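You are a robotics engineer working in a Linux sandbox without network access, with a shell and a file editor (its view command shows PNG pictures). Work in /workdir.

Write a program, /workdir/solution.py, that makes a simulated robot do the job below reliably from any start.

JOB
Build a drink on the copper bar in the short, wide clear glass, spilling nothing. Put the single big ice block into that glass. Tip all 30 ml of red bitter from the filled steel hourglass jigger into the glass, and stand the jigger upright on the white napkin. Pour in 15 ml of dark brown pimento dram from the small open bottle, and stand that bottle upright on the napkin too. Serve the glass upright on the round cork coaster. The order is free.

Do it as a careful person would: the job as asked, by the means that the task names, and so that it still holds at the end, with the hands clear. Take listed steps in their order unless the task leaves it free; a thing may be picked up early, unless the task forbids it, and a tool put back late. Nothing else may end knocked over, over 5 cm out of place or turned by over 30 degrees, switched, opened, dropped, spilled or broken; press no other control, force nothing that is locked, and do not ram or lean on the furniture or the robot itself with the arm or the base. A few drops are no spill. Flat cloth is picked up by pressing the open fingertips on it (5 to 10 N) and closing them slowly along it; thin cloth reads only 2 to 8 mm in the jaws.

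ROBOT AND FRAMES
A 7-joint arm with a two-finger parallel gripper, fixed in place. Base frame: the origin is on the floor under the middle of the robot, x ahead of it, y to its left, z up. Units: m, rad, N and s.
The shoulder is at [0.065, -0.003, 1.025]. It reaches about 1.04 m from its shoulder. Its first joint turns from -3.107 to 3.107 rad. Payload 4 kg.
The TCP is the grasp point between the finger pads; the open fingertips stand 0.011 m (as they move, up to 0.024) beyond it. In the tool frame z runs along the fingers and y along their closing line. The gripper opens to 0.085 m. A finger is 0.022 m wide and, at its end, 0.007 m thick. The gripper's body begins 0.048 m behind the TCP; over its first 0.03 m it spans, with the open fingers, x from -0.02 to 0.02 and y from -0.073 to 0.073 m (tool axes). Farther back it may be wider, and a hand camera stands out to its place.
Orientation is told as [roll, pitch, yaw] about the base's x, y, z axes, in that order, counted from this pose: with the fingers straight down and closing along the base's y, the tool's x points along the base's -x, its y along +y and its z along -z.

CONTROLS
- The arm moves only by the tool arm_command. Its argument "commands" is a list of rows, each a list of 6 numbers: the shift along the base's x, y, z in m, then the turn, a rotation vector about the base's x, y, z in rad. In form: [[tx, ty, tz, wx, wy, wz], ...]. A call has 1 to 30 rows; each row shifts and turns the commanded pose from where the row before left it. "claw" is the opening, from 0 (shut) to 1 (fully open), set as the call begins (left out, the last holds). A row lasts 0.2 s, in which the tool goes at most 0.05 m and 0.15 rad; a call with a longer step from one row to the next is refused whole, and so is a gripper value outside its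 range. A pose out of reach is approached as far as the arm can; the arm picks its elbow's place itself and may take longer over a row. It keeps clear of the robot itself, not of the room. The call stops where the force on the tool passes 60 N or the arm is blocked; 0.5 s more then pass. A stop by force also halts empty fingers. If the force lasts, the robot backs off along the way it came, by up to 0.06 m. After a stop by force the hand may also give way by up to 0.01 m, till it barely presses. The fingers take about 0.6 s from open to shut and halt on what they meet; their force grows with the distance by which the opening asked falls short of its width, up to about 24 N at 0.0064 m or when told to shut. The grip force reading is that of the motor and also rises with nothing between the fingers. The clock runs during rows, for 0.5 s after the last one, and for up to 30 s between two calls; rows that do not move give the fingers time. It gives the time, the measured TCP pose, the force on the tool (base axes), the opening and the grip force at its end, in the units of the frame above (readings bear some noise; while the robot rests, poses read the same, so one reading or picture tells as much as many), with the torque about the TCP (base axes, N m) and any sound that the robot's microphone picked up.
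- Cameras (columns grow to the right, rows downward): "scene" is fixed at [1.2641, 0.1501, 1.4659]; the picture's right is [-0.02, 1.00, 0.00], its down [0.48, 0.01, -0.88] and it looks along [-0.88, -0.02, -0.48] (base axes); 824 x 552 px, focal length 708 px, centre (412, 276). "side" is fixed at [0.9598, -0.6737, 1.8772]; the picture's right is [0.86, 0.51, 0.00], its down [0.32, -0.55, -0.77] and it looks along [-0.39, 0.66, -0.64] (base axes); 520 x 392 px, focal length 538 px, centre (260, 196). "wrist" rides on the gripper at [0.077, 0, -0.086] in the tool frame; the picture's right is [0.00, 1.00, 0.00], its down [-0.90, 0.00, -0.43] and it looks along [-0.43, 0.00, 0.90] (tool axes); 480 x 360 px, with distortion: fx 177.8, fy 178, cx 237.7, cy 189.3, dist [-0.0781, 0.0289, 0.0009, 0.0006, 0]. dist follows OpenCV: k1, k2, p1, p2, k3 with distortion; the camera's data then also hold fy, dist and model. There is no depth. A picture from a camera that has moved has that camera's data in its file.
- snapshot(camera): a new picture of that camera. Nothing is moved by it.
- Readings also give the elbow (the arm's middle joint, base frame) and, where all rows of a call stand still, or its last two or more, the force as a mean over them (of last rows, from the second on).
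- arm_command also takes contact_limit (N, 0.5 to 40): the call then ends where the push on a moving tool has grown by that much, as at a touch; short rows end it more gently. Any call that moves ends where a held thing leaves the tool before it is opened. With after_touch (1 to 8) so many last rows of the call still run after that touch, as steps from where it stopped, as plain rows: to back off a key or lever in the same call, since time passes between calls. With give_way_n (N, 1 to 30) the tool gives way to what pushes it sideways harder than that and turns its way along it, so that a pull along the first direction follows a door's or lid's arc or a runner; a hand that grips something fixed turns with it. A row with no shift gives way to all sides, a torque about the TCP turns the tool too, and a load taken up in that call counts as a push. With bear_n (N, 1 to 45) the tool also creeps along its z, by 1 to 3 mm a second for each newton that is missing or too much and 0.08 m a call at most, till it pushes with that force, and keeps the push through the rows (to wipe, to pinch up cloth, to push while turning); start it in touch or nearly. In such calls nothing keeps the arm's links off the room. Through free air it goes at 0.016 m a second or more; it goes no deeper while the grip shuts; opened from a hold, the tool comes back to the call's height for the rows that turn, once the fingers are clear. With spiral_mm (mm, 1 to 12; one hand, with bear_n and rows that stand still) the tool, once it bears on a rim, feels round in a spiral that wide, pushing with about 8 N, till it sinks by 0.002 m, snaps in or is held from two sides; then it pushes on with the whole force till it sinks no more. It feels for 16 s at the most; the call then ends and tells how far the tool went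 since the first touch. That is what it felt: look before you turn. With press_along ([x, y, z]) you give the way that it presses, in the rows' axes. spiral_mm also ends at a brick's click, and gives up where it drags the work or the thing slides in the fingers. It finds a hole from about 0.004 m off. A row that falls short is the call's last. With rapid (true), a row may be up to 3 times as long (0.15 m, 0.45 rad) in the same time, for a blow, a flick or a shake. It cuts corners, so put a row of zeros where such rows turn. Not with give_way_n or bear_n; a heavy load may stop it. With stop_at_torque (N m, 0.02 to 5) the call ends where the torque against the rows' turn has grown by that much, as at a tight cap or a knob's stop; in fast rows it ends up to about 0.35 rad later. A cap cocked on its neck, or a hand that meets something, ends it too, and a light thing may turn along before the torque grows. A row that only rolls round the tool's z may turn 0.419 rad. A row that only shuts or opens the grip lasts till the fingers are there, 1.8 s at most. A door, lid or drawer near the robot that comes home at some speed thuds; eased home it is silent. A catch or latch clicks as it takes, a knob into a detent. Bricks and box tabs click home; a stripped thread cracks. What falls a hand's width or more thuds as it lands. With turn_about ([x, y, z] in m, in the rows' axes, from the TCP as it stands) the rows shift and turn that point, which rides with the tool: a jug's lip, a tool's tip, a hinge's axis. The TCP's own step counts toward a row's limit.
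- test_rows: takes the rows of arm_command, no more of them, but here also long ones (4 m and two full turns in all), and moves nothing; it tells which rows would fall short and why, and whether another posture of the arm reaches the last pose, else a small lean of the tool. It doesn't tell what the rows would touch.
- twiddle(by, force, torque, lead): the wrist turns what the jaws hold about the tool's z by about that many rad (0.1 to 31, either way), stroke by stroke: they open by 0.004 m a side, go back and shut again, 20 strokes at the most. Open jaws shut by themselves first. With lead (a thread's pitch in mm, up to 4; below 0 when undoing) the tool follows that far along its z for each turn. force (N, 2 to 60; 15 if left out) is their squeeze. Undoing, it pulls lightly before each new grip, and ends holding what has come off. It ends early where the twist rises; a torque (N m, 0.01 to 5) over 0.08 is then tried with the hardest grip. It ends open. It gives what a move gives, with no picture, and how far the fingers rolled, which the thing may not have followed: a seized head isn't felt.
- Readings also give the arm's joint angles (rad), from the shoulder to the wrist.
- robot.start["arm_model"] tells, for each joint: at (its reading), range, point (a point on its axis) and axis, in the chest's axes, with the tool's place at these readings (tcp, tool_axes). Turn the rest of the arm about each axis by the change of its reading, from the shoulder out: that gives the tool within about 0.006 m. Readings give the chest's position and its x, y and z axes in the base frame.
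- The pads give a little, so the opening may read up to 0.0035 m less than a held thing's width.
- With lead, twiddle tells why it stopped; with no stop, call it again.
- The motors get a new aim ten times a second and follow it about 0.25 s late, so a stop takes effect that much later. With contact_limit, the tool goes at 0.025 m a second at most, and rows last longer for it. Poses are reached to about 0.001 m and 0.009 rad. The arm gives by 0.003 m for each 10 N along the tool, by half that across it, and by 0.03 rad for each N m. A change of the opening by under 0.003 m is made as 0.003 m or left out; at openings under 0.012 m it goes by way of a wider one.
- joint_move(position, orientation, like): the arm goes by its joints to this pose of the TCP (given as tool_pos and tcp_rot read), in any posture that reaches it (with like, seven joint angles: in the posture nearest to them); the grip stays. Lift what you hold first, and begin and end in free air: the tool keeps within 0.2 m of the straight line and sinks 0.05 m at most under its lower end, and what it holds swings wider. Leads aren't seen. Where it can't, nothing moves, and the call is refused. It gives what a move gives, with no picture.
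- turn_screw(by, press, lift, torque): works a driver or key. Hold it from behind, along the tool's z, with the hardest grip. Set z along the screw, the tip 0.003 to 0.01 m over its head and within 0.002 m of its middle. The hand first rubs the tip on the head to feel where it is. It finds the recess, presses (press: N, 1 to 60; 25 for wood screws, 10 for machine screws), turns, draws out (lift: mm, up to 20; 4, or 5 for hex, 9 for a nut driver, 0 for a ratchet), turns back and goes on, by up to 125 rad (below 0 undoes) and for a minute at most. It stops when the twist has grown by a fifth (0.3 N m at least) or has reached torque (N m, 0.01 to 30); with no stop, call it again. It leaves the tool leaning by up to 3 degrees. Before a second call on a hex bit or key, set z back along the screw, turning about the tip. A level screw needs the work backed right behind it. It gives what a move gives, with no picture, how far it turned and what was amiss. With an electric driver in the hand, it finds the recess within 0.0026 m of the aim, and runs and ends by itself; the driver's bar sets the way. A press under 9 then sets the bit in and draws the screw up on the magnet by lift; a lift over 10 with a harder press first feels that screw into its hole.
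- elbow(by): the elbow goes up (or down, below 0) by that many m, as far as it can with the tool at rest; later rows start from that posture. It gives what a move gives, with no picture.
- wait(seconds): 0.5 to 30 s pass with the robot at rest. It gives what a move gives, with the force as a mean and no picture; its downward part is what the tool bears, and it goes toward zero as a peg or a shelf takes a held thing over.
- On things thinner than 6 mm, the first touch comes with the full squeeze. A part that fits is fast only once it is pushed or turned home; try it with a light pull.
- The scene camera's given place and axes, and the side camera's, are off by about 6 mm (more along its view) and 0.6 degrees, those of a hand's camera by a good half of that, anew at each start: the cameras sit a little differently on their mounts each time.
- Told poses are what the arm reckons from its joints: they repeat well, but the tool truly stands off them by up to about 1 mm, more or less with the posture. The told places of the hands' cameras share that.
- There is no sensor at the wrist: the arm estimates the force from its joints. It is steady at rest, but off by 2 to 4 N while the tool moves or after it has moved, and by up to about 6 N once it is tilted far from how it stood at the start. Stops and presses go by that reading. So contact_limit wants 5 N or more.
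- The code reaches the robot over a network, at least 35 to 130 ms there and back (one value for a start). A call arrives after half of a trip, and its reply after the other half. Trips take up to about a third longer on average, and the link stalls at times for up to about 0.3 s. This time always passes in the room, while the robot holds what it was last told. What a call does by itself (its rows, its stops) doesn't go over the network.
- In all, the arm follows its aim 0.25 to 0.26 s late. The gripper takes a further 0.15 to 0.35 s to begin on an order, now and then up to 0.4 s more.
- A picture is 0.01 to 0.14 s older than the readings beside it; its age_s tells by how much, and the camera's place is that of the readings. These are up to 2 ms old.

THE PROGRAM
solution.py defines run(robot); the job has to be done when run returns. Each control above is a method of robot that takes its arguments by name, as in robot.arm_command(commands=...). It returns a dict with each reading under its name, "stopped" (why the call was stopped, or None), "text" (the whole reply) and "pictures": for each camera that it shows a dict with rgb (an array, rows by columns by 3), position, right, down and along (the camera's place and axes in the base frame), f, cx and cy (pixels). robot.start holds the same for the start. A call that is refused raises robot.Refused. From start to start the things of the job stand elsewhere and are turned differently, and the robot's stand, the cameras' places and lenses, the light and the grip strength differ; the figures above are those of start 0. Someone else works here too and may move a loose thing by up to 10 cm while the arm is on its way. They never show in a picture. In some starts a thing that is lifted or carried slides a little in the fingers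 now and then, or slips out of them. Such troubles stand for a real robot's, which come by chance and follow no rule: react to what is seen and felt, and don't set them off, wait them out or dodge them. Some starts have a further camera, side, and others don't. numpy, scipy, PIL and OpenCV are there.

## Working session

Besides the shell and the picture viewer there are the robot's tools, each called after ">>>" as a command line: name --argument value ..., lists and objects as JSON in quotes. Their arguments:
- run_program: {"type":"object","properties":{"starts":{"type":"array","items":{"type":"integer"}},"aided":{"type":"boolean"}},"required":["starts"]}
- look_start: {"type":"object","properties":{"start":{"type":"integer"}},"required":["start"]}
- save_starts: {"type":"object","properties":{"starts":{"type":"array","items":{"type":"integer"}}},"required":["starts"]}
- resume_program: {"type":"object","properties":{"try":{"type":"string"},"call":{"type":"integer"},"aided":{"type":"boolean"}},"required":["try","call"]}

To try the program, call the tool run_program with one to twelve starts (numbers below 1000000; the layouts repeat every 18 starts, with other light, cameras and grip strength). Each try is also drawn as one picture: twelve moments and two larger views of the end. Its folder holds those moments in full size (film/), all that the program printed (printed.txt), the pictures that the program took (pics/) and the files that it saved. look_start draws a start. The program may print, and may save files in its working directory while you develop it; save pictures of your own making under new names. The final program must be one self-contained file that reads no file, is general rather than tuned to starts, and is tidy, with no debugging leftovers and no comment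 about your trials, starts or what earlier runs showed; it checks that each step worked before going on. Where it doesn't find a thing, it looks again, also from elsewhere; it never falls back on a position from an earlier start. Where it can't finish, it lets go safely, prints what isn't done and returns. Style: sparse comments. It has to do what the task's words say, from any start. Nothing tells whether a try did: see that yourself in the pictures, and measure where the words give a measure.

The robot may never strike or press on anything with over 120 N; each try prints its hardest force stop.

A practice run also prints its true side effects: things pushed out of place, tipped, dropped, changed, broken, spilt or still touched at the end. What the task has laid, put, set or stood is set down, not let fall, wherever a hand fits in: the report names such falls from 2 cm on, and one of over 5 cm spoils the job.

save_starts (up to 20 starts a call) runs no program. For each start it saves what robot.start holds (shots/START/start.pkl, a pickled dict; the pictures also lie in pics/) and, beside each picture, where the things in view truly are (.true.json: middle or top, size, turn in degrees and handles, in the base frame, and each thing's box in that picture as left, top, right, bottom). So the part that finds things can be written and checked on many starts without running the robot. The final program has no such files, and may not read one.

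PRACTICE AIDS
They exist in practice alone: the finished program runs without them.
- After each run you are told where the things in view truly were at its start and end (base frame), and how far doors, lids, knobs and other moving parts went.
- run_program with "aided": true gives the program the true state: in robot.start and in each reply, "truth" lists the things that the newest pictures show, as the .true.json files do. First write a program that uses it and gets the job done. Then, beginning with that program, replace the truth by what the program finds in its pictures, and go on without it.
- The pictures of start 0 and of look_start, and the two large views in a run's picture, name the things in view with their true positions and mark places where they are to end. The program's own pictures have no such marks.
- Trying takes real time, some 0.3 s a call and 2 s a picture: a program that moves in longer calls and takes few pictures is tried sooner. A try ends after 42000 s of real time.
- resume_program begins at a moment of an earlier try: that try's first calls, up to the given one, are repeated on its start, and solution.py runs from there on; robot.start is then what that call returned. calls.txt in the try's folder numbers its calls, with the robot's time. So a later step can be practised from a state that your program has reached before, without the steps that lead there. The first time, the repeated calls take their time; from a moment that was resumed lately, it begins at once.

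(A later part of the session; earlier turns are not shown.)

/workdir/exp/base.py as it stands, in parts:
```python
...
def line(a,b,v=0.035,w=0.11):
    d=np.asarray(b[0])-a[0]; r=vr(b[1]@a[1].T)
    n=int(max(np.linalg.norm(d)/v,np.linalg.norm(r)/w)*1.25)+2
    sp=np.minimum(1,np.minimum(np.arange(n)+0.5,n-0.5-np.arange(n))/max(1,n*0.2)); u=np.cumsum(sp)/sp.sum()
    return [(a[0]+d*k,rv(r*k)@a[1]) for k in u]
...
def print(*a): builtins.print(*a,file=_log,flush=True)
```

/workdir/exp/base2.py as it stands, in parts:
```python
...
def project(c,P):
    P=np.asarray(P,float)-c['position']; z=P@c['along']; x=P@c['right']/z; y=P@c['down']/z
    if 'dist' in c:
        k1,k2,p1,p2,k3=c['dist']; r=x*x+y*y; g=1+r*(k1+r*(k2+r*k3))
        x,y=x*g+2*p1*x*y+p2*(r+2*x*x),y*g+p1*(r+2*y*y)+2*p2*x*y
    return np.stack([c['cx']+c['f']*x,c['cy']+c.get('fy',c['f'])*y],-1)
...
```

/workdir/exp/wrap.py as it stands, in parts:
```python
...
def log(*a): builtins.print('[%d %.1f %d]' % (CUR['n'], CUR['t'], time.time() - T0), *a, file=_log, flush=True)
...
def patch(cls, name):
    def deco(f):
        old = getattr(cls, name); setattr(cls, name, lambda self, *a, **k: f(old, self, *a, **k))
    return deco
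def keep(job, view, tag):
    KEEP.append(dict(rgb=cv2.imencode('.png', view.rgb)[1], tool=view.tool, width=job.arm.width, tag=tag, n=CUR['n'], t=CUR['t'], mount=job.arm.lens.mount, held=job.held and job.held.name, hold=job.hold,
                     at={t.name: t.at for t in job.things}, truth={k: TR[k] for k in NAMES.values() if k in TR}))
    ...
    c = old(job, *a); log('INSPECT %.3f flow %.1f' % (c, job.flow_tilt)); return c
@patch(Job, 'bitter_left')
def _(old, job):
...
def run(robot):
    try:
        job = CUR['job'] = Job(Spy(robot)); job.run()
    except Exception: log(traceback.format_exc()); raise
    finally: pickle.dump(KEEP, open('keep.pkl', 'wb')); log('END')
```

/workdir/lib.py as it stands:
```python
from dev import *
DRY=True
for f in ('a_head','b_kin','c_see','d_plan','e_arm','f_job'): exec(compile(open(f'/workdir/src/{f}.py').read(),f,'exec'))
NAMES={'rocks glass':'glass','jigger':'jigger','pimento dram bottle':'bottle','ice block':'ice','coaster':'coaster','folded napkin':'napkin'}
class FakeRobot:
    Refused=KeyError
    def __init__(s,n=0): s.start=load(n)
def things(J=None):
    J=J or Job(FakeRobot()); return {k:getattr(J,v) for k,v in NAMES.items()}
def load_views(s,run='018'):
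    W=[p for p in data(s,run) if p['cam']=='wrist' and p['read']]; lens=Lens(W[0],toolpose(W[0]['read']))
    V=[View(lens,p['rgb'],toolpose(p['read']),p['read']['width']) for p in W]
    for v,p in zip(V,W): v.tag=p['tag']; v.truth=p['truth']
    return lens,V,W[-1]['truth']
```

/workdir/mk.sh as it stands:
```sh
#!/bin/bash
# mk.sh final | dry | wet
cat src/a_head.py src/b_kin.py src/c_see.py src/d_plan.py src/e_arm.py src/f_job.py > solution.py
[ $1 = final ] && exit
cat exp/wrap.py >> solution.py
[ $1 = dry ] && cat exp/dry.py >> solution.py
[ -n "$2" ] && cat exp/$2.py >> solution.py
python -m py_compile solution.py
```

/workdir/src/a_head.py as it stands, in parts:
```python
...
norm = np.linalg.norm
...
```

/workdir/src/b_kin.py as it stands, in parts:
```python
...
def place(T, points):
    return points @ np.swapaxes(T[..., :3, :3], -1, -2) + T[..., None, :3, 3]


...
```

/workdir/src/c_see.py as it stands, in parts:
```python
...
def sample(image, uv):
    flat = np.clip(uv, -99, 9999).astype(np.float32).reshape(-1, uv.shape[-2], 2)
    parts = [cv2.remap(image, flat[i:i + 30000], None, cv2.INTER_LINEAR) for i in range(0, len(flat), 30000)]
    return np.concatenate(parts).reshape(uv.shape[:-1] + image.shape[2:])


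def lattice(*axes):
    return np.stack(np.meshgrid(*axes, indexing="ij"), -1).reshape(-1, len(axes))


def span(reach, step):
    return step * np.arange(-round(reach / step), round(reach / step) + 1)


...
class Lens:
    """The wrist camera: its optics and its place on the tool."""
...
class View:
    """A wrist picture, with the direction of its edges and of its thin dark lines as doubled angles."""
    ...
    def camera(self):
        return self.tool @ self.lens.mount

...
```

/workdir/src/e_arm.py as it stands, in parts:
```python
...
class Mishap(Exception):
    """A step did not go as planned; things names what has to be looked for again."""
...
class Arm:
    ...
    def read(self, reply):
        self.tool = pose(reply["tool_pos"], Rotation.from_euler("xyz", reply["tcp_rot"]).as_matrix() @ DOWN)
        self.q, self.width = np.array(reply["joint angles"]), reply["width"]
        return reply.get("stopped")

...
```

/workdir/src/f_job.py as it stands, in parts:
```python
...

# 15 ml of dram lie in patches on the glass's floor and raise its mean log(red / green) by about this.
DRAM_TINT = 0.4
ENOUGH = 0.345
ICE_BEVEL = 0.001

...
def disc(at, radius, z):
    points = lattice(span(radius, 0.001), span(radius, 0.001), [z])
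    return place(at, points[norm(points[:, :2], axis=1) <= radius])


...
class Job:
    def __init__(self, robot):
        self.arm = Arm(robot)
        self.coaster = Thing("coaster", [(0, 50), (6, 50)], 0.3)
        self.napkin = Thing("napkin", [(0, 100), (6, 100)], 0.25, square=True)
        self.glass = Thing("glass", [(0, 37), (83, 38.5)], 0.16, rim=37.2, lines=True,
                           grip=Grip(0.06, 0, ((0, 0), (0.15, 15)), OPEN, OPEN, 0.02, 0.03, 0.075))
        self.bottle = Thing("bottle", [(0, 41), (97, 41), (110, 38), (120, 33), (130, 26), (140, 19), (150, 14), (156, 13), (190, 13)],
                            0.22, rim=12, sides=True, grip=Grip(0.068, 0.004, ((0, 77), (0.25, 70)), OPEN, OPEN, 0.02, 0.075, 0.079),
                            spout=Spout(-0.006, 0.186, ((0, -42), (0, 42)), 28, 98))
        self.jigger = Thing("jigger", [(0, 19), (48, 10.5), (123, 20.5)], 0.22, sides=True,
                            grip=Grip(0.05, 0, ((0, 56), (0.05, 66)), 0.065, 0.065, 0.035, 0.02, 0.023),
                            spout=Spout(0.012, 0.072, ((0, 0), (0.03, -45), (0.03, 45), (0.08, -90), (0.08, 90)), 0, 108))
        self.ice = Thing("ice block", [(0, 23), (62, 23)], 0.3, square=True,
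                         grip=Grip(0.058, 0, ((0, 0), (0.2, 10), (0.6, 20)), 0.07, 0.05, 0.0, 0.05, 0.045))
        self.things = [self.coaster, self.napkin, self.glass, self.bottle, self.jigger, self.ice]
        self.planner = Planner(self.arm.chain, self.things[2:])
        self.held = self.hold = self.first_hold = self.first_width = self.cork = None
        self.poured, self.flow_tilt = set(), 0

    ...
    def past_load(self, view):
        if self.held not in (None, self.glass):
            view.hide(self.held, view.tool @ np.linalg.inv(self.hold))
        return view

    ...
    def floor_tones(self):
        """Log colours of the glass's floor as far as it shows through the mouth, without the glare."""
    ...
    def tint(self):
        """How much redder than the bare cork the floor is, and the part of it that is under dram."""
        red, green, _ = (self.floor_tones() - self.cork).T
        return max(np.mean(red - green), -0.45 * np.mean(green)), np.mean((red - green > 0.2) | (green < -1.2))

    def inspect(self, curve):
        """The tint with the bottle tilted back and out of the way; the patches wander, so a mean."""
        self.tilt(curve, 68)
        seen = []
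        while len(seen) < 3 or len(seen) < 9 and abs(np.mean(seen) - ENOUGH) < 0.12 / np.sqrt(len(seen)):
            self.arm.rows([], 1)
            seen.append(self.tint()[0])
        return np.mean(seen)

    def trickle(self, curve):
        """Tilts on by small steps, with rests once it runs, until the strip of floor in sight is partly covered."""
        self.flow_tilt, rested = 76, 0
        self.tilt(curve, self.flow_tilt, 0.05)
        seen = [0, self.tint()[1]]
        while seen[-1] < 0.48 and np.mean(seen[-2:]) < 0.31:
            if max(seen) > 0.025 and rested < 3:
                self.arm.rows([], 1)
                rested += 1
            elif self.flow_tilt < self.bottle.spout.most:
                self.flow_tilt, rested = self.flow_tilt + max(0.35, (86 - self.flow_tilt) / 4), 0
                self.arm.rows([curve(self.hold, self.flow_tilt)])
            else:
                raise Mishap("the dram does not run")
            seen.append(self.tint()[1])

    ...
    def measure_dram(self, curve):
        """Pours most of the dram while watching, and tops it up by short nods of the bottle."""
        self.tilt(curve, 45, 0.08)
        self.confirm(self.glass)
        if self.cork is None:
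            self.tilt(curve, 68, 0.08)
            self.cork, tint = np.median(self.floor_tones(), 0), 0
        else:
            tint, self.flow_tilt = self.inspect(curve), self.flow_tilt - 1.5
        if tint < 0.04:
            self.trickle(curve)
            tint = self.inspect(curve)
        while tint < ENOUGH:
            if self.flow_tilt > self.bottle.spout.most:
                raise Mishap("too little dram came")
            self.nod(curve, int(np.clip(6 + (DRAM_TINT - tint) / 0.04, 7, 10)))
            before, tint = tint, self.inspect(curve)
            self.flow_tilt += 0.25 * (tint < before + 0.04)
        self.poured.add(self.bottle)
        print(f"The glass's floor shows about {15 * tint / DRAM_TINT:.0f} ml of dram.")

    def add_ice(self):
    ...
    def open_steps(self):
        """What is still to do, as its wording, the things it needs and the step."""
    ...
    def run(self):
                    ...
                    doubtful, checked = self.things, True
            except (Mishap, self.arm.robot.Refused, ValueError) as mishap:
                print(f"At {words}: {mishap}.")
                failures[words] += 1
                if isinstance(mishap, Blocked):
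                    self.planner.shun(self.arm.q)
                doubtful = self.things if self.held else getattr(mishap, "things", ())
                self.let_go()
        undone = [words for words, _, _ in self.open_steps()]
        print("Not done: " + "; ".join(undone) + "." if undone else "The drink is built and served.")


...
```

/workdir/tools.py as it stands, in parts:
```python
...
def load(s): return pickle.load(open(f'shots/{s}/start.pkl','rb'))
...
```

```bash
cd /workdir && sed -n 80,200p src/c_see.py; cat t14.py plans.sh
```

```text
        around = np.exp(2j * np.pi * np.arange(24) / 24)
        rings = [self.project(place(at, np.c_[around.real * (r + 0.003), around.imag * (r + 0.003), np.full(24, z)]))
                 for z, r in thing.girth]
        for pair in zip(rings, rings[1:]):
            cv2.fillConvexPoly(self.free, cv2.convexHull(np.clip(np.concatenate(pair), -2000, 2000).astype(np.int32)), 0)
        self.fields = {}

    def tone(self):
        return np.log(self.rgb + np.float32(20))

    def field(self, lines):
        if (lines, False) not in self.fields:
            if lines:
                grey = self.tone().mean(-1)
                xx, yy, xy = (ndimage.gaussian_filter(grey, 1.1, order) for order in ((0, 2), (2, 0), (1, 1)))
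                across = xx - yy + 2j * xy
                depth = np.clip(xx + yy, 0, np.abs(across))
                across *= depth ** 2 / (depth ** 2 + 0.012 ** 2) / (np.abs(across) + 1e-9)
            else:
                slope = (cv2.Sobel(self.tone(), -1, 1, 0) + 1j * cv2.Sobel(self.tone(), -1, 0, 1)) / 8
                power = ndimage.gaussian_filter((np.abs(slope) ** 2).mean(-1), 0.7)
                across = ndimage.gaussian_filter((slope ** 2).mean(-1), 0.7) / (power + 0.035 ** 2)
            self.fields[lines, False] = np.dstack([-across.real, -across.imag, np.ones_like(self.free)]) * self.free[..., None]
        return self.fields[lines, False]

    def level_field(self, lines):
        """The field in the directions of a level plane, weighted in favour of steep sight."""
        if (lines, True) not in self.fields:
            field, rays = self.field(lines), self.lens.rays @ self.camera[:3, :3].T
            del self.fields[lines, False]
            ground = (rays[..., 0] + 1j * rays[..., 1]) / np.maximum(-rays[..., 2], 1e-3)
            along = np.sqrt(field[..., 0] + 1j * field[..., 1])
            level = np.gradient(ground, axis=1) * along.real + np.gradient(ground, axis=0) * along.imag
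            weight = field[..., 2] * (np.abs(ground) < 2) / (1 + np.abs(ground) ** 2)
            level = (level * np.abs(along) / (np.abs(level) + 1e-12)) ** 2 * weight
            self.fields[lines, True] = np.dstack([level.real, level.imag, weight]).astype(np.float32)
        return self.fields[lines, True]

    def on_plane(self, image, corner, shape, z):
        camera = self.camera
        x, y, z = np.r_[corner, z] - camera[:3, 3]
        to_camera = camera[:3, :3].T @ [[0, CELL, x], [CELL, 0, y], [0, 0, min(z, -0.01)]]
        maps = cv2.initUndistortRectifyMap(self.lens.K, self.lens.dist, np.linalg.inv(to_camera), np.eye(3),
                                           shape[::-1], cv2.CV_32FC1)
        return cv2.remap(image, *maps, cv2.INTER_LINEAR)

    def colour(self, points):
        """Median colour at those of the points that are in sight, or None."""
        uv = self.project(points)
        seen = sample(self.free, uv) > 0.99
        return np.median(sample(self.rgb, uv)[seen], 0) if seen.mean() > 0.5 else None


class Thing:
    """A thing of the job: radius over height (half the side, if square) and the pose of its foot."""

    def __init__(self, name, profile, least, rim=None, square=False, lines=False, sides=False, grip=None, spout=None):
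        self.name, self.profile, self.least = name, np.array(profile) / 1000, least
        self.height, self.radius = self.profile[-1, 0], self.profile[:, 1].max()
        self.girth = self.profile * [1, 1.35 if square else 1]
        self.rim = rim / 1000 if rim else self.profile[-1, 1]
        self.square, self.lines, self.sides, self.grip, self.spout = square, lines, sides, grip, spout
        self.at, self.doubted = None, []

    @property
    def xy(self):
        return self.at[:2, 3]

    def posts(self, at):
        """Upright cylinders that enclose it at a pose, as rows of x, y, radius and top."""
        z, r = self.girth.T
        return np.c_[np.tile(at[:2, 3], (len(z) - 1, 1)), np.maximum(r[1:], r[:-1]), z[1:] + at[2, 3]]

    def explains(self, rims):
        """Which of the level circles lie within it or just above it, or cut through it as no other thing could."""
        apart, radius = norm(rims[:, 1:3] - self.xy, axis=1), rims[:, 3]
        inside = (apart + radius < self.girth[:, 1].max() + 0.02) & (BAR + rims[:, 4] < self.at[2, 3] + self.height + 0.04)
        return inside | (apart < radius + self.radius - 0.02)

    def holds(self):
        """Tool poses in its own frame by which it can be held, with their costs."""
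        return [(cost, pose([-self.grip.back, 0, self.grip.height], aim(0, rad(pitch)))) for cost, pitch in self.grip.pitches]

    def yaws(self, at, count):
        """Turns about its axis after which it can be held in the same way, the hand not facing the robot."""
        count = 4 if self.square else count
        yaws = 2 * np.pi * np.arange(count) / count
        facing = np.cos(yaws + np.arctan2(at[1, 0], at[0, 0]) - outward(at[:2, 3]))
        return yaws[facing > (-0.55 if self.grip.pitches[0][1] > 30 else -2)]

    def top_edge(self, count=48):
        """Points of the top's outline and their tangents, as complex numbers."""
        if not self.square:
            out = np.exp(2j * np.pi * np.arange(count) / count)
            return out * self.rim, out * 1j
        out = np.repeat([1, 1j, -1, -1j], count // 4)
        return out * self.rim * (1 + 1j * np.tile(np.linspace(-0.75, 0.75, count // 4), 4)), out * 1j

    def flanks(self, eye):
        """Lines of the silhouette below the top, for eyes in its own frame."""
        z = np.linspace(0.3, 0.98, 36) * self.height
        r = np.interp(z, *self.profile.T)
        facing = (r + np.gradient(r, z) * (eye[..., 2] - z)) / norm(eye[..., :2], axis=-1)
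        towards, aside = np.arctan2(eye[..., 1], eye[..., 0]), np.arccos(np.clip(facing, -0.95, 0.95))
        return [np.stack(np.broadcast_arrays(r * np.cos(a), r * np.sin(a), z), -1) for a in (towards + aside, towards - aside)]

    def outline(self, poses, eye, sides):
        """Points and tangents of the top's edge, and of the silhouette, for each of the poses."""
        top, along = self.top_edge()
        points = np.tile(np.c_[top.real, top.imag, np.full(len(top), self.height)], (len(poses), 1, 1))
        tangents = np.tile(np.c_[along.real, along.imag, np.zeros(len(top))], (len(poses), 1, 1))
        if sides and self.sides:
            for flank in self.flanks(place(np.linalg.inv(poses), eye[None])):
                points = np.concatenate([points, flank], 1)
                tangents = np.concatenate([tangents, np.gradient(flank, axis=1)], 1)
        return place(poses, points), tangents @ np.swapaxes(poses[:, :3, :3], 1, 2)


def drawn(view, thing, poses, sides):
    """Pixels of the thing's outline in a view, and its unit directions as complex numbers."""
    points, tangents = thing.outline(poses, view.camera[:3, 3], sides)
# offline planner on the surveys of a run
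from lib import *
import re
src=open('t10.py').read(); exec(src[src.index('def why'):src.index('for s in [int')])
run=sys.argv[1]
for s in sys.argv[2:]:
    cl,at=pickle.load(open(f'runs/{run}_start{s}/survey.pkl','rb')); J=Job(FakeRobot()); J.planner.clutter=cl; off=np.zeros(2)
    K=pickle.load(open(f'runs/{run}_start{s}/keep.pkl','rb'))[0]['at']
    for t in J.things: t.at=K[t.name]
    print(s,*['%s %d,%d'%(t.name[:3],*(t.xy*1e3)) for t in J.things])
    def take(th,r):
        t0=time.time(); describe(J,th,r,t0,off)
        if r: th.at=r.legs[-2].keys[-1]@np.linalg.inv(r.hold); print('      ',r.first.round(2))
        raise Done
    J.take=take
    for w,needs,step in J.open_steps():
        try: step()
        except Done: pass
(python t14.py 026 55 56 57 58 59 60 61 64 > /tmp/p1.txt 2>&1 ) & (python t14.py 026 65 > /tmp/p2.txt 2>&1; python t14.py 022 0 12 13 14 15 17 >> /tmp/p2.txt 2>&1); wait; cat /tmp/p1.txt /tmp/p2.txt | grep -v "^       \[" | cut -c1-150
```

```bash
cd /workdir && grep -n -E "72 *: *[0-9]|ML *=|ml *=" *.py | cut -c1-250; tail -3 runs/017_start72/printed.txt | cut -c1-300; tail -2 runs/025_start45/printed.txt; cat dev.py | head -40; cat > n1.py <<'E'
# whole-floor pictures before the dumps
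from lib import *
import glob
ML={('023',7):13,('023',8):13,('023',11):15,('023',19):13,('023',21):11,('023',24):14,('023',26):13,('023',28):12,('022',0):12}
for s in (45,47,48,49,50,51,52,53,6): ML['025',s]=0
c0=json.load(open('start0/pics/000_wrist.json')); c0['rgb']=np.zeros((360,480,3),np.uint8)
def frames(run,s):
    K=pickle.load(open(f'runs/{run}_start{s}/keep.pkl','rb')); p=f'shots/{s}/pics/000_wrist.json'
    c=json.load(open(p)); c['rgb']=c0['rgb']; lens=Lens(c,np.eye(4))
    for k in K:
        lens.mount=k['mount']; v=View(lens,cv2.imdecode(k['rgb'],1),k['tool'],k['width']); v.k=k; yield v
E
```

```text
h8.py:2:ML={7:13,8:13,11:15,19:13,21:11,24:14,26:13,28:12,6:0}
h9.py:2:ML={('023',7):13,('023',8):13,('023',11):15,('023',19):13,('023',21):11,('023',24):14,('023',26):13,('023',28):12,('022',0):12,('022',13):15,('023',6):0,('022',9):0,
At the glass on the coaster: stopped in row 7: the held thing left the tool; the commanded pose is now the measured one.
import pickle,numpy as np,cv2,time,sys
from tools import *
np.set_printoptions(precision=4,suppress=True,linewidth=200)
DS=[18,20,22,23,25,27,29,30,31,32,34,35]
def data(s,run='018'): return pickle.load(open(f'runs/{run}_start{s}/out.pkl','rb'))
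def wrist(s): return [p for p in data(s) if p['cam']=='wrist']
def handmask(W):
    G=np.array([cv2.cvtColor(p['rgb'],cv2.COLOR_RGB2GRAY) for p in W]).astype(np.float32)
    return G
def warp(p,img,xs,ys,z,interp=cv2.INTER_LINEAR):
    X,Y=np.meshgrid(xs,ys,indexing='ij'); P=np.stack([X,Y,np.full_like(X,z)],-1)
    d=(P-p['position'])@p['along']; uv=proj(p,P).astype(np.float32)
    r2=((P-p['position'])**2).sum(-1)/d**2-1
    uv[(d<0.02)|(r2>4)]=-100
    return cv2.remap(img,uv[...,0],uv[...,1],interp,borderValue=0),uv
from scipy.spatial.transform import Rotation
from scipy import ndimage, optimize
norm=np.linalg.norm; Z=0.945
def toolpose(r):
    T=np.eye(4); T[:3,:3]=Rotation.from_euler('xyz',r['tcp_rot']).as_matrix()@np.diag([-1.,1,-1]); T[:3,3]=r['tool_pos']; return T
def rays(p):
    h,w=p['rgb'].shape[:2]; uv=np.stack(np.meshgrid(np.arange(w),np.arange(h)),-1).astype(np.float32)
    K=np.array([[p['f'],0,p['cx']],[0,p.get('fy',p['f']),p['cy']],[0,0,1]])
    xy=cv2.undistortPointsIter(uv.reshape(-1,1,2),K,np.array(p.get('dist',[0]*5),float),None,None,(3,30,1e-6)).reshape(h,w,2)
    return np.dstack([xy,np.ones((h,w))])
def hand(p):
    T=toolpose(p['read']); C=np.array([p['right'],p['down'],p['along']]).T
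    d=rays(p)@(T[:3,:3].T@C).T; o=T[:3,:3].T@(p['position']-T[:3,3]); m=np.zeros(d.shape[:2],bool); w=p['read']['width']/2
    for x in (0.016,0,-0.014):
        t=(x-o[0])/np.minimum(d[...,0],-1e-6); y=np.abs(o[1]+t*d[...,1]); z=o[2]+t*d[...,2]
        m|=(z<0.016)&(y>w-0.005-np.maximum(0,-0.022-z)*0.8)&(y<w+0.014+np.maximum(0,-0.012-z)*1.0)|(z<-0.045)&(y<0.09)
    m[:3]=1
    return m
```

>>> save_starts --starts '[19,21,24,26,28,45,47,48,49,50,51,52,53]'

```text
shots/19: start.pkl, pics/000_scene.true.json, pics/000_wrist.true.json, pics/000_side.true.json
shots/21: start.pkl, pics/000_scene.true.json, pics/000_wrist.true.json, pics/000_side.true.json
shots/24: start.pkl, pics/000_scene.true.json, pics/000_wrist.true.json, pics/000_side.true.json
shots/26: start.pkl, pics/000_scene.true.json, pics/000_wrist.true.json, pics/000_side.true.json
shots/28: start.pkl, pics/000_scene.true.json, pics/000_wrist.true.json, pics/000_side.true.json
shots/45: start.pkl, pics/000_scene.true.json, pics/000_wrist.true.json, pics/000_side.true.json
shots/47: start.pkl, pics/000_scene.true.json, pics/000_wrist.true.json, pics/000_side.true.json
shots/48: start.pkl, pics/000_scene.true.json, pics/000_wrist.true.json, pics/000_side.true.json
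shots/49: start.pkl, pics/000_scene.true.json, pics/000_wrist.true.json, pics/000_side.true.json
shots/50: start.pkl, pics/000_scene.true.json, pics/000_wrist.true.json, pics/000_side.true.json
shots/51: start.pkl, pics/000_scene.true.json, pics/000_wrist.true.json, pics/000_side.true.json
shots/52: start.pkl, pics/000_scene.true.json, pics/000_wrist.true.json, pics/000_side.true.json
shots/53: start.pkl, pics/000_scene.true.json, pics/000_wrist.true.json, pics/000_side.true.json
```

```bash
cd /workdir && cat >> n1.py <<'E'
if __name__=='__main__':
  sh=[]
  for (run,s),ml in ML.items():
    V=list(frames(run,s)); fin=[v for v in V if v.k['tag']=='final']
    if not fin: continue
    v=fin[0]; g=v.k['at']['glass']; eye=v.camera[:3,3]-g[:3,3]
    e=[u for u in V if u.k['tag']=='confirm glass' and not u.k['held'] and norm(u.k['at']['glass'][:2,3]-g[:2,3])<.01][0]
    def tones(v):
        c=sample(v.rgb,v.project(disc(g,.032,.014))); return np.log(c[c.min(1)<200]+4.)
    cork=np.median(tones(e),0); r,gg,b=(tones(v)-cork).T
    print(run,s,ml,(eye*1e3).round(),((e.camera[:3,3]-g[:3,3])*1e3).round(),np.exp(cork).round(),'r-g %.2f -g %.2f -r %.2f -b %.2f cov %.2f'%((r-gg).mean(),-gg.mean(),-r.mean(),-b.mean(),((r-gg>.2)|(gg<-1.2)).mean()))
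    for u in (e,v):
        P=place(g,lattice(span(.05,.0005),span(.05,.0005),[.014])); im=sample(u.rgb,u.project(P).reshape(201,201,2)).copy(); cv2.putText(im,f'{s}:{ml}',(2,14),0,.5,(0,255,255),1); cv2.circle(im,(100,100),64,(0,255,0),1); sh.append(im)
  sh+=[sh[0]*0]*(-len(sh)%8)
  cv2.imwrite('v/n1.png',np.vstack([np.hstack(sh[i:i+8]) for i in range(0,len(sh),8)])[...,::-1])
E
python n1.py
```

```text
023 7 13 [ 38.  65. 225.] [-38.  65. 317.] [221. 156. 100.] r-g 0.29 -g 0.50 -r 0.20 -b 0.67 cov 0.56
023 8 13 [ 42.  65. 232.] [ 29.  38. 353.] [210. 151. 101.] r-g 0.21 -g 0.54 -r 0.32 -b 0.61 cov 0.40
023 11 15 [ 42.  67. 229.] [-95. -36. 300.] [184. 139. 100.] r-g 0.39 -g 0.65 -r 0.26 -b 0.88 cov 0.69
023 19 13 [ 40.  69. 228.] [ 31.  39. 350.] [185. 147. 109.] r-g 0.19 -g 0.39 -r 0.20 -b 0.47 cov 0.42
023 21 11 [ 42.  66. 229.] [-68.  72. 318.] [221. 166. 116.] r-g 0.15 -g 0.32 -r 0.17 -b 0.41 cov 0.31
023 24 14 [ 31.  62. 217.] [-64.  61. 310.] [215. 159. 108.] r-g 0.37 -g 0.59 -r 0.22 -b 0.83 cov 0.78
023 26 13 [ 36.  66. 224.] [ 30.  41. 344.] [215. 172. 123.] r-g 0.25 -g 0.62 -r 0.37 -b 0.74 cov 0.46
023 28 12 [ 41.  68. 223.] [  4. -69. 339.] [207. 154. 104.] r-g 0.21 -g 0.39 -r 0.18 -b 0.46 cov 0.51
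022 0 12 [ 74.   2. 214.] [ 31.  37. 352.] [194. 139.  97.] r-g -0.15 -g -0.10 -r 0.05 -b -0.40 cov 0.15
025 45 0 [ 38.  62. 228.] [  0. -55. 346.] [232. 168. 110.] r-g 0.29 -g 0.71 -r 0.42 -b 0.86 cov 0.54
025 47 0 [ 41.  67. 228.] [-93. -37. 298.] [192. 153. 114.] r-g 0.45 -g 0.79 -r 0.34 -b 1.07 cov 0.88
025 48 0 [ 38.  64. 235.] [ 26.  41. 355.] [202. 148. 101.] r-g 0.48 -g 0.85 -r 0.37 -b 1.13 cov 0.84
025 49 0 [ 40.  65. 227.] [-33.  70. 333.] [209. 162. 113.] r-g 0.33 -g 0.66 -r 0.33 -b 0.82 cov 0.62
025 50 0 [ 36.  69. 224.] [  4.  66. 340.] [242. 171. 113.] r-g 0.36 -g 0.73 -r 0.38 -b 0.94 cov 0.67
025 51 0 [ 38.  64. 229.] [ 36.   0. 346.] [217. 169. 120.] r-g 0.38 -g 0.70 -r 0.32 -b 0.92 cov 0.68
025 52 0 [ 40.  68. 225.] [-32.  76. 328.] [203. 150. 103.] r-g 0.26 -g 0.55 -r 0.29 -b 0.65 cov 0.62
025 53 0 [ 36.  64. 228.] [ 26.  45. 347.] [223. 157. 105.] r-g 0.38 -g 0.77 -r 0.40 -b 0.98 cov 0.68
025 6 0 [ 35.  64. 225.] [  1.  60. 342.] [191. 146.  99.] r-g 0.42 -g 0.84 -r 0.42 -b 1.08 cov 0.86
```

View /workdir/v/n1.png

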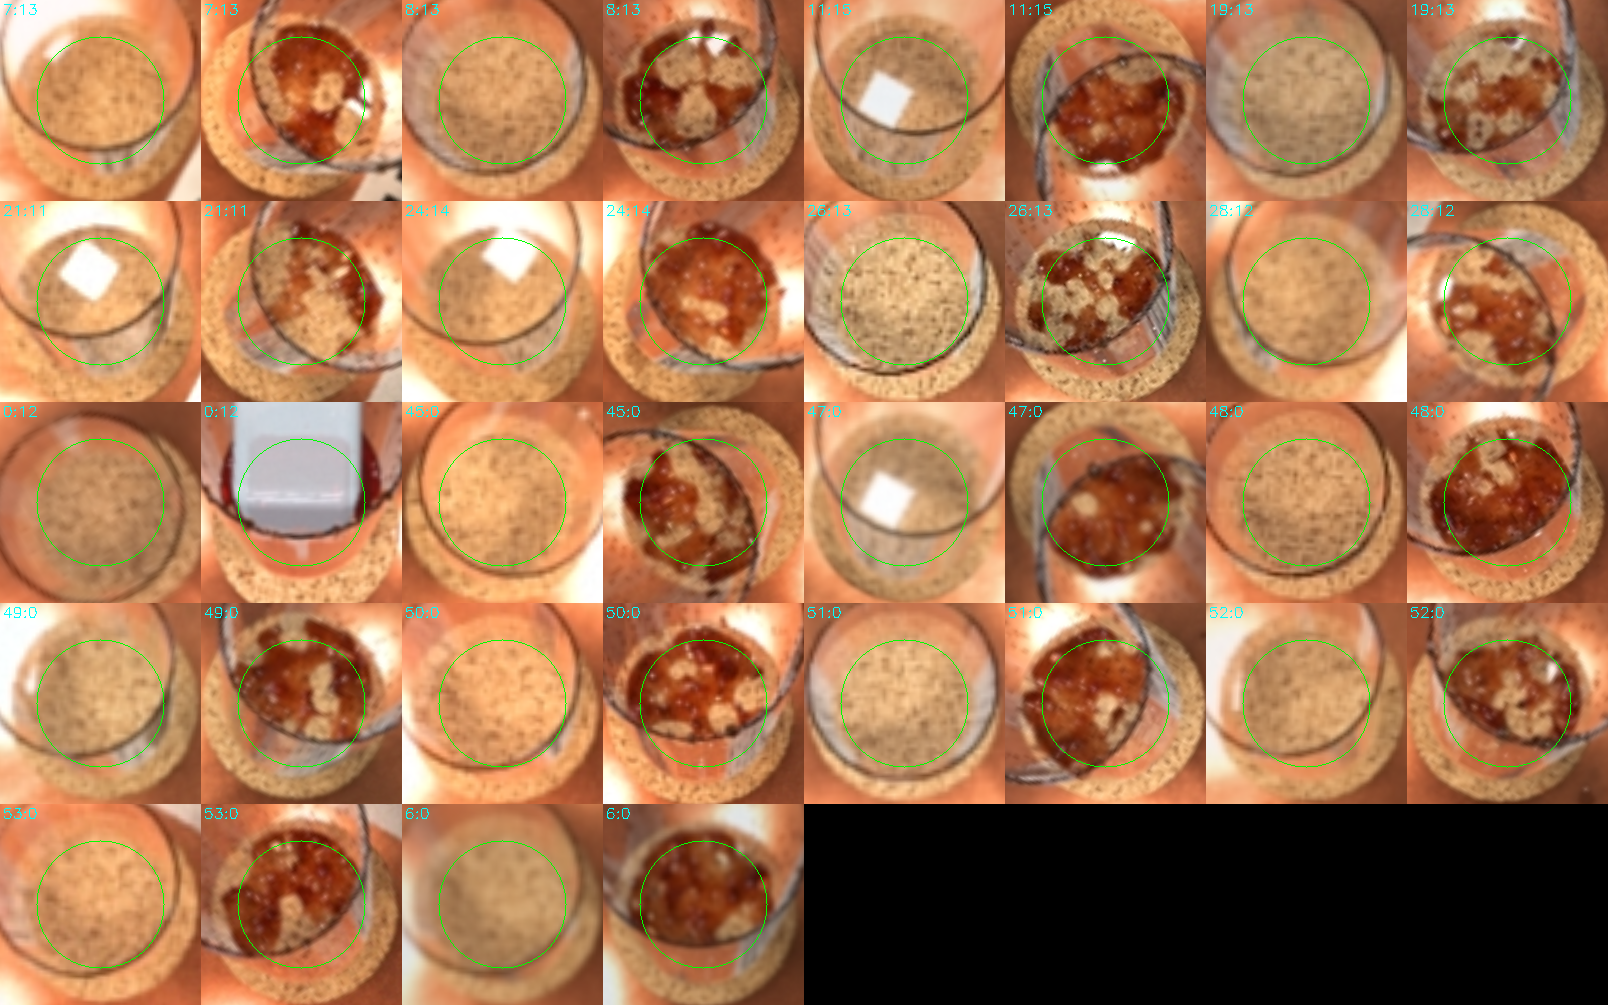

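```bash
cd /workdir && cat > n2.py <<'E'
from n1 import *
import re
J=Job(FakeRobot()); J.held=J.bottle; OUT={}
for (run,s),ml in ML.items():
    if run=='022': continue
    V=[v for v in frames(run,s) if v.k['held']=='bottle' and v.k['tag'] in('covered','look')]
    tl=lambda v:np.degrees(np.arccos((v.tool@np.linalg.inv(v.k['hold']))[2,2]))
    V=[v for v in V if tl(v)>60]; J.cork=None; line=[]; last=None; grp=[]
    calls={int(l.split()[0]):float(l.split()[1]) for l in open(f'runs/{run}_start{s}/calls.txt') if l[0].isdigit()}
    def flush():
        if grp: line.append('T%.2f(%d,sd%.2f)'%(np.mean(grp),len(grp),np.std(grp))); grp.clear()
    for v in V:
        J.glass.at=v.k['at']['glass']; J.hold=v.k['hold']; J.look=lambda:J.past_load(v)
        if J.cork is None: J.cork=np.median(J.floor_tones(),0); continue
        a,b=J.tint()
        if tl(v)<70:
            if last and v.k['t']-last.k['t']>2.5:
                flush(); d=max(calls[n+1]-calls[n] for n in range(last.k['n'],v.k['n'])); line.append('nod%.0f'%((d-.56)/.2-10))
            grp.append(a); last=v
        elif b>.02: line.append('c%d@%.2f'%(b*100,tl(v)))
    flush(); print(run,s,'ml',ml,' '.join(line))
E
python n2.py; grep -n -A32 "def inspect" src_023/f_job.py | tail -22; grep -n -A22 "def measure_dram" src_023/f_job.py
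```

```text
023 7 ml 13 c5@88.97 c4@88.97 c4@88.97 c14@88.97 c6@89.46 c45@89.35 c48@89.35 T0.27(7,sd0.05)
023 8 ml 13 c5@89.74 c2@89.63 c2@89.63 c9@89.63 c6@89.63 c18@89.63 c19@89.63 c13@89.63 c21@90.41 c51@90.29 T0.30(4,sd0.04)
023 11 ml 15 c4@90.42 c3@90.42 c2@90.42 c9@90.42 c19@90.42 c22@90.42 c19@90.42 c25@90.42 c25@90.77 c43@90.77 T0.21(7,sd0.07) nod-8 T0.39(3,sd0.02)
023 19 ml 13 c5@88.31 c3@88.31 c5@88.31 c3@88.80 c5@88.80 c9@88.80 c27@89.20 c41@89.20 T0.19(7,sd0.05) nod-9 T0.28(7,sd0.09)
023 21 ml 11 c2@87.81 c2@87.81 c6@87.81 c7@87.81 c7@88.38 c4@88.35 c5@88.35 c3@88.81 c20@88.82 c19@88.81 c52@88.81 T0.29(3,sd0.02)
023 24 ml 14 c4@90.88 c7@90.88 c7@90.88 c4@91.26 c5@91.24 c6@91.24 c6@91.24 c5@91.92 c3@91.92 c13@91.92 c18@91.92 c31@91.92 c46@91.92 T0.24(7,sd0.05) nod-2 T0.32(3,sd0.04)
023 26 ml 13 c3@92.30 c4@92.30 c3@92.30 c2@93.00 c15@93.00 c47@93.00 c76@93.00 T0.32(3,sd0.05)
023 28 ml 12 c4@89.71 c2@89.71 c5@89.71 c2@89.71 c2@90.30 c3@90.30 c2@90.30 c3@90.30 c33@90.65 c48@90.65 T0.22(7,sd0.04)
025 45 ml 0 c2@89.07 c7@89.74 c5@89.74 c7@89.74 c11@89.74 c11@90.05 c39@90.05 c45@90.05 T0.25(3,sd0.05) nod-9 T0.35(9,sd0.06)
025 47 ml 0 c5@92.87 c4@92.87 c11@92.87 c24@92.87 c44@92.87 T0.11(3,sd0.03) nod10 T0.23(3,sd0.02) nod-8 T0.37(9,sd0.05)
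025 48 ml 0 c6@90.07 c7@90.01 c2@90.01 c14@90.01 c12@90.01 c11@90.01 c13@90.01 c7@90.01 c23@90.48 c40@90.48 T0.13(3,sd0.05) nod-9 T0.34(9,sd0.06) nod-9 T0.27(3,sd0.04) nod-9 T0.46(3,sd0.05)
025 49 ml 0 c4@91.83 c5@91.83 c3@91.83 c8@91.83 c3@91.83 c5@91.83 c4@92.17 c7@92.17 c49@92.17 T0.09(3,sd0.01) nod-8 T0.21(3,sd0.04) nod-9 T0.31(9,sd0.04) nod-9 T0.34(9,sd0.03) nod-9 T0.43(3,sd0.06)
025 50 ml 0 c2@90.99 c4@90.99 c8@90.99 c2@90.99 c7@91.69 c33@91.69 c28@91.69 c51@91.69 T0.22(3,sd0.02) nod-9 T0.40(5,sd0.03)
025 51 ml 0 c2@91.61 c4@91.61 c6@91.61 c3@91.61 c2@92.28 c8@92.28 c7@92.28 c27@92.28 c10@92.62 c15@92.62 c66@92.62 T0.31(9,sd0.04) nod-9 T0.35(9,sd0.05)
025 52 ml 0 c2@89.12 c4@89.12 c6@89.12 c4@89.12 c7@89.63 c3@89.50 c4@89.50 c12@89.50 c3@89.80 c10@89.84 c20@89.84 c37@89.84 c50@90.18 T0.18(3,sd0.02) nod-9 T0.28(6,sd0.05) nod-9 T0.32(9,sd0.04) nod-9 T0.41(4,sd0.00)
025 53 ml 0 c5@91.54 c5@91.54 c3@91.54 c2@91.54 c2@92.06 c14@92.06 c18@92.06 c14@92.06 c61@92.41 T0.17(3,sd0.05) nod-9 T0.42(3,sd0.07)
025 6 ml 0 c2@88.54 c4@89.11 c9@89.11 c37@89.11 c43@89.11 T0.38(9,sd0.04)
384-        self.flow_tilt, rested = 76, 0
385-        self.tilt(curve, self.flow_tilt, 0.05)
386-        seen = [0, self.covered()]
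387-        while seen[-1] < DRAM_COVER and np.mean(seen[-2:]) < 0.65 * DRAM_COVER:
388-            if max(seen) > 0.025 and rested < 3:
389-                self.arm.rows([], 1)
390-                rested += 1
391-            elif self.flow_tilt < self.bottle.spout.most:
392-                self.flow_tilt, rested = self.flow_tilt + max(0.35, (86 - self.flow_tilt) / 4), 0
393-                self.arm.rows([curve(self.hold, self.flow_tilt)])
394-            else:
395-                raise Mishap("the dram does not run")
396-            seen.append(self.covered())
397-
398-    def measure_dram(self, curve):
399-        """Pours most of the dram while watching, and tops it up by short nods of the bottle."""
400-        self.tilt(curve, 45, 0.08)
401-        self.confirm(self.glass)
402-        if self.cork is None:
403-            self.tilt(curve, 68, 0.08)
404-            self.cork, covered = np.median(self.floor_tones(), 0), 0
405-        else:
398:    def measure_dram(self, curve):
399-        """Pours most of the dram while watching, and tops it up by short nods of the bottle."""
400-        self.tilt(curve, 45, 0.08)
401-        self.confirm(self.glass)
402-        if self.cork is None:
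403-            self.tilt(curve, 68, 0.08)
404-            self.cork, covered = np.median(self.floor_tones(), 0), 0
405-        else:
406-            covered, self.flow_tilt = self.inspect(curve), self.flow_tilt - 1.5
407-        if covered < 0.1:
408-            self.trickle(curve)
409-            covered = self.inspect(curve)
410-        while covered < ENOUGH:
411-            if self.flow_tilt > self.bottle.spout.most:
412-                raise Mishap("too little dram came")
413-            self.tilt(curve, self.flow_tilt - 4, 0.05)
414-            self.tilt(curve, self.flow_tilt, 0.017)
415-            self.arm.rows([], int(np.clip((DRAM_COVER - covered) / 0.035, 1, 8)))
416-            before, covered = covered, self.inspect(curve)
417-            self.flow_tilt += 0.3 * (covered < before + 0.04)
418-        self.poured.add(self.bottle)
419-
420-    def add_ice(self):
```

```bash
cd /workdir && python - <<'E'
import numpy as np
# nods of run 028 from the calls' times
for s in range(400,412):
    L=[l.split() for l in open(f'runs/028_start{s}/calls.txt') if l[0].isdigit()]; t=np.array([float(l[1]) for l in L]); k=[l[3][0] for l in L]; d=np.diff(t,prepend=0)
    out=[]
    for i in range(3,len(L)-4):
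        if ''.join(k[i-2:i+5])=='saaaasa' and 3.7<d[i]<5 and d[i+2]<1.1 and d[i+1]<1.9:
            n=0
            while k[i+2+2*n]=='a' and k[i+3+2*n]=='s' and d[i+2+2*n]<1.2: n+=1
            out.append('%s:nod%.1f(%d)'%(L[i][0],(d[i]-d[i+2])/.2+1-10,n))
    print(s,*out,open(f'runs/028_start{s}/printed.txt').read().split('about')[1][:6])
E
```

```text
400 240:nod10.0(3) 249:nod9.0(7)  15 ml
401 228:nod10.0(3) 237:nod9.0(4) 248:nod8.0(9) 269:nod7.0(3)  16 ml
402 232:nod10.0(9)  14 ml
403  17 ml
404 238:nod10.0(9)  13 ml
405 246:nod9.0(9)  14 ml
406 226:nod9.0(3)  20 ml
407 236:nod10.5(3) 245:nod10.5(3) 254:nod8.5(9)  13 ml
408 244:nod10.0(3) 253:nod9.0(6) 268:nod9.0(9)  15 ml
409 254:nod10.0(3)  18 ml
410 334:nod9.0(3)  16 ml
411 232:nod7.5(3)  17 ml
```

```bash
cd /workdir && ls runs/030_start406 runs/030_start406/pics | head -20; cat > n3.py <<'E'
from n1 import *
import re
for s in (45,47,48,49,50,51,52,53,6):
    K=pickle.load(open(f'runs/025_start{s}/keep.pkl','rb'))
    cmd={int(m[0]):float(m[1]) for m in re.findall(r'\[(\d+) [^\]]*\] covered .* at ([\d.]+)',open(f'runs/025_start{s}/log.txt').read())}
    o=[];last=None
    for k in K:
        if k['n'] in cmd:
            t=np.degrees(np.arccos((k['tool']@np.linalg.inv(k['hold']))[2,2])); e='%+d'%round((t-cmd[k['n']])*10)
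            if (cmd[k['n']],e)!=last: o.append(('|' if cmd[k['n']]==68 else '' if not last or cmd[k['n']]!=last[0] else '=')+e)
            last=cmd[k['n']],e
    print(s,' '.join(o))
E
python n3.py
```

```text
runs/030_start406:
calls.txt
film
film.png
pics
printed.txt
solution.py

runs/030_start406/pics:
310_wrist.json
310_wrist.png
311_wrist.json
311_wrist.png
312_scene.json
312_scene.png
318_wrist.json
318_wrist.png
326_wrist.json
326_wrist.png
45 +1 +1 -2 -1 -2 -3 -1 +1 +2 -4 +1 +0 +2 +0 +3 +0 -1 -1 +0 +3 -1 +1 +2 |+2 |+1 |+2
47 -2 -1 +0 -1 +1 +0 +0 +0 +2 -3 -1 +0 +1 -4 -2 -1 +0 +0 -3 -1 +1 +1 -2 -2 +1 +0 +1 -3 -1 +1 +2 -2 |+1 |+0 |+1
48 -1 +0 +1 -2 +0 +2 +0 -1 +1 +0 -2 -1 +0 +1 -2 -2 +1 +1 -2 -2 -1 +0 +2 =+1 -3 -1 |+1 |-3 |+1 |-2
49 -1 -2 +0 -3 -3 -1 +1 -2 +2 -2 -2 +0 +1 -3 -3 -1 -1 -4 +1 -3 -4 -1 +0 -5 -1 -2 -1 +1 -2 -2 |-1 |+0 |+2 |+1 |+0
50 -2 +1 -1 -1 +0 -1 +1 -4 +0 -2 +1 -3 +1 -3 +1 +0 +0 +0 +3 -1 +3 -1 -1 +1 -2 +1 -3 +0 |+2
51 +0 -3 +0 +0 +0 -3 -2 -1 -4 -1 -1 -1 -1 +2 -2 +1 -2 -3 +0 -3 +0 -4 +1 -4 -1 -1 -4 -1 -4 -1 -1 |-3 |+0
52 +0 +2 +1 +1 -1 +0 +1 -2 +2 -2 +2 -2 -1 +1 -3 +1 -2 -1 +1 -5 -1 +0 =-1 -1 -1 |+2 |-1 |+0
53 -1 -1 +1 -1 +1 +2 +0 -1 +1 +1 +1 -3 -1 +0 +1 +1 -3 +1 +1 -3 -2 +0 +0 +0 +1 -2 -2 -2 +1 +0 |+2 |+3
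6 -2 +1 +0 +1 +1 +0 -1 -1 +1 +3 +0 -1 +3 -1 +1 +0 -3 -1 +0 -4 -1 |+0
```

```bash
cd /workdir && python - <<'E'
p='src/f_job.py'; s=open(p).read()
def rep(a,b):
    global s
    assert s.count(a)==1,a
    s=s.replace(a,b)
rep('''# 15 ml of dram lie in patches on the glass's floor and raise its mean log(red / green) by about this.
DRAM_TINT = 0.4
ENOUGH = 0.345
''','''# The dram lies in patches on the glass's floor: its tint, the rise of the mean log(red / green), and the ml for that.
DRAM_SCALE = ((0, 0.1, 0.2, 0.39, 0.46, 0.52, 1), (0, 7, 11, 15, 17.5, 22, 60))
ENOUGH = 0.36
''')
rep('while len(seen) < 3 or len(seen) < 9','while len(seen) < 4 or len(seen) < 9')
rep('while seen[-1] < 0.48 and np.mean(seen[-2:]) < 0.31:','while seen[-1] < 0.33 and np.mean(seen[-2:]) < 0.23:')
rep('''        while tint < ENOUGH:
            if self.flow_tilt > self.bottle.spout.most:
                raise Mishap("too little dram came")
            self.nod(curve, int(np.clip(6 + (DRAM_TINT - tint) / 0.04, 7, 10)))
            before, tint = tint, self.inspect(curve)
            self.flow_tilt += 0.25 * (tint < before + 0.04)
        self.poured.add(self.bottle)
        print(f"The glass's floor shows about {15 * tint / DRAM_TINT:.0f} ml of dram.")
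''','''        longer = 0
        while tint < ENOUGH:
            if self.flow_tilt > self.bottle.spout.most:
                raise Mishap("too little dram came")
            self.nod(curve, max(1, round(np.interp(tint, (0.05, 0.32), (7, 3))) + longer))
            before, tint = tint, self.inspect(curve)
            longer += int(tint < before + 0.04) - int(tint > before + 0.12)
            if longer > 3:
                self.flow_tilt, longer = self.flow_tilt + 0.25, 2
        self.poured.add(self.bottle)
        self.dram = np.interp(tint, *DRAM_SCALE)
        print(f"The glass's floor shows about {self.dram:.0f} ml of dram.")
''')
rep('"""Pours most of the dram while watching, and tops it up by short nods of the bottle."""','"""Pours part of the dram while watching, and tops it up by short nods, which grow only while little comes."""')
rep('self.poured, self.flow_tilt = set(), 0','self.poured, self.flow_tilt, self.dram = set(), 0, 0')
rep('''undone = [words for words, _, _ in self.open_steps()]
''','''undone = [words for words, _, _ in self.open_steps()] + ["no more than 15 ml of dram"] * int(self.dram > 18.5)
''')
open(p,'w').write(s)
p='exp/wrap.py'; s=open(p).read()
rep('''@patch(Job, 'bitter_left')''','''@patch(Job, 'nod')
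def _(old, job, curve, rests): log('NOD', rests, 'at %.2f' % job.flow_tilt); old(job, curve, rests)
@patch(Job, 'bitter_left')''')
rep("pickle.dump(KEEP, open","pickle.dump([k for k in KEEP if k['tag'] in ('covered', 'look', 'final')], open")
open(p,'w').write(s)
E
cat > sim1.py <<'E'
# the top-up loop against a stub, for crashes only
from lib import *
J=Job(FakeRobot()); J.held=J.bottle; st={'ml':8}
J.tilt=lambda *a:None; J.confirm=lambda *a:None; J.floor_tones=lambda:np.ones((5,3))
def tr(c): J.flow_tilt=90
J.trickle=tr
J.inspect=lambda c:np.interp(st['ml'],*DRAM_SCALE[::-1])+np.random.randn()*.025
def nod(c,r): assert type(r) is int; st['ml']+=max(0,r-5)*.7; print(r,J.flow_tilt,st)
J.nod=nod; J.measure_dram(None)
E
python sim1.py && ./mk.sh wet dump
```

```text
5 90 {'ml': 8.0}
6 90 {'ml': 8.7}
8 90 {'ml': 10.799999999999999}
7 90 {'ml': 12.2}
6 90 {'ml': 12.899999999999999}
6 90 {'ml': 13.599999999999998}
5 90.25 {'ml': 13.599999999999998}
6 90.25 {'ml': 14.299999999999997}
The glass's floor shows about 14 ml of dram.
```

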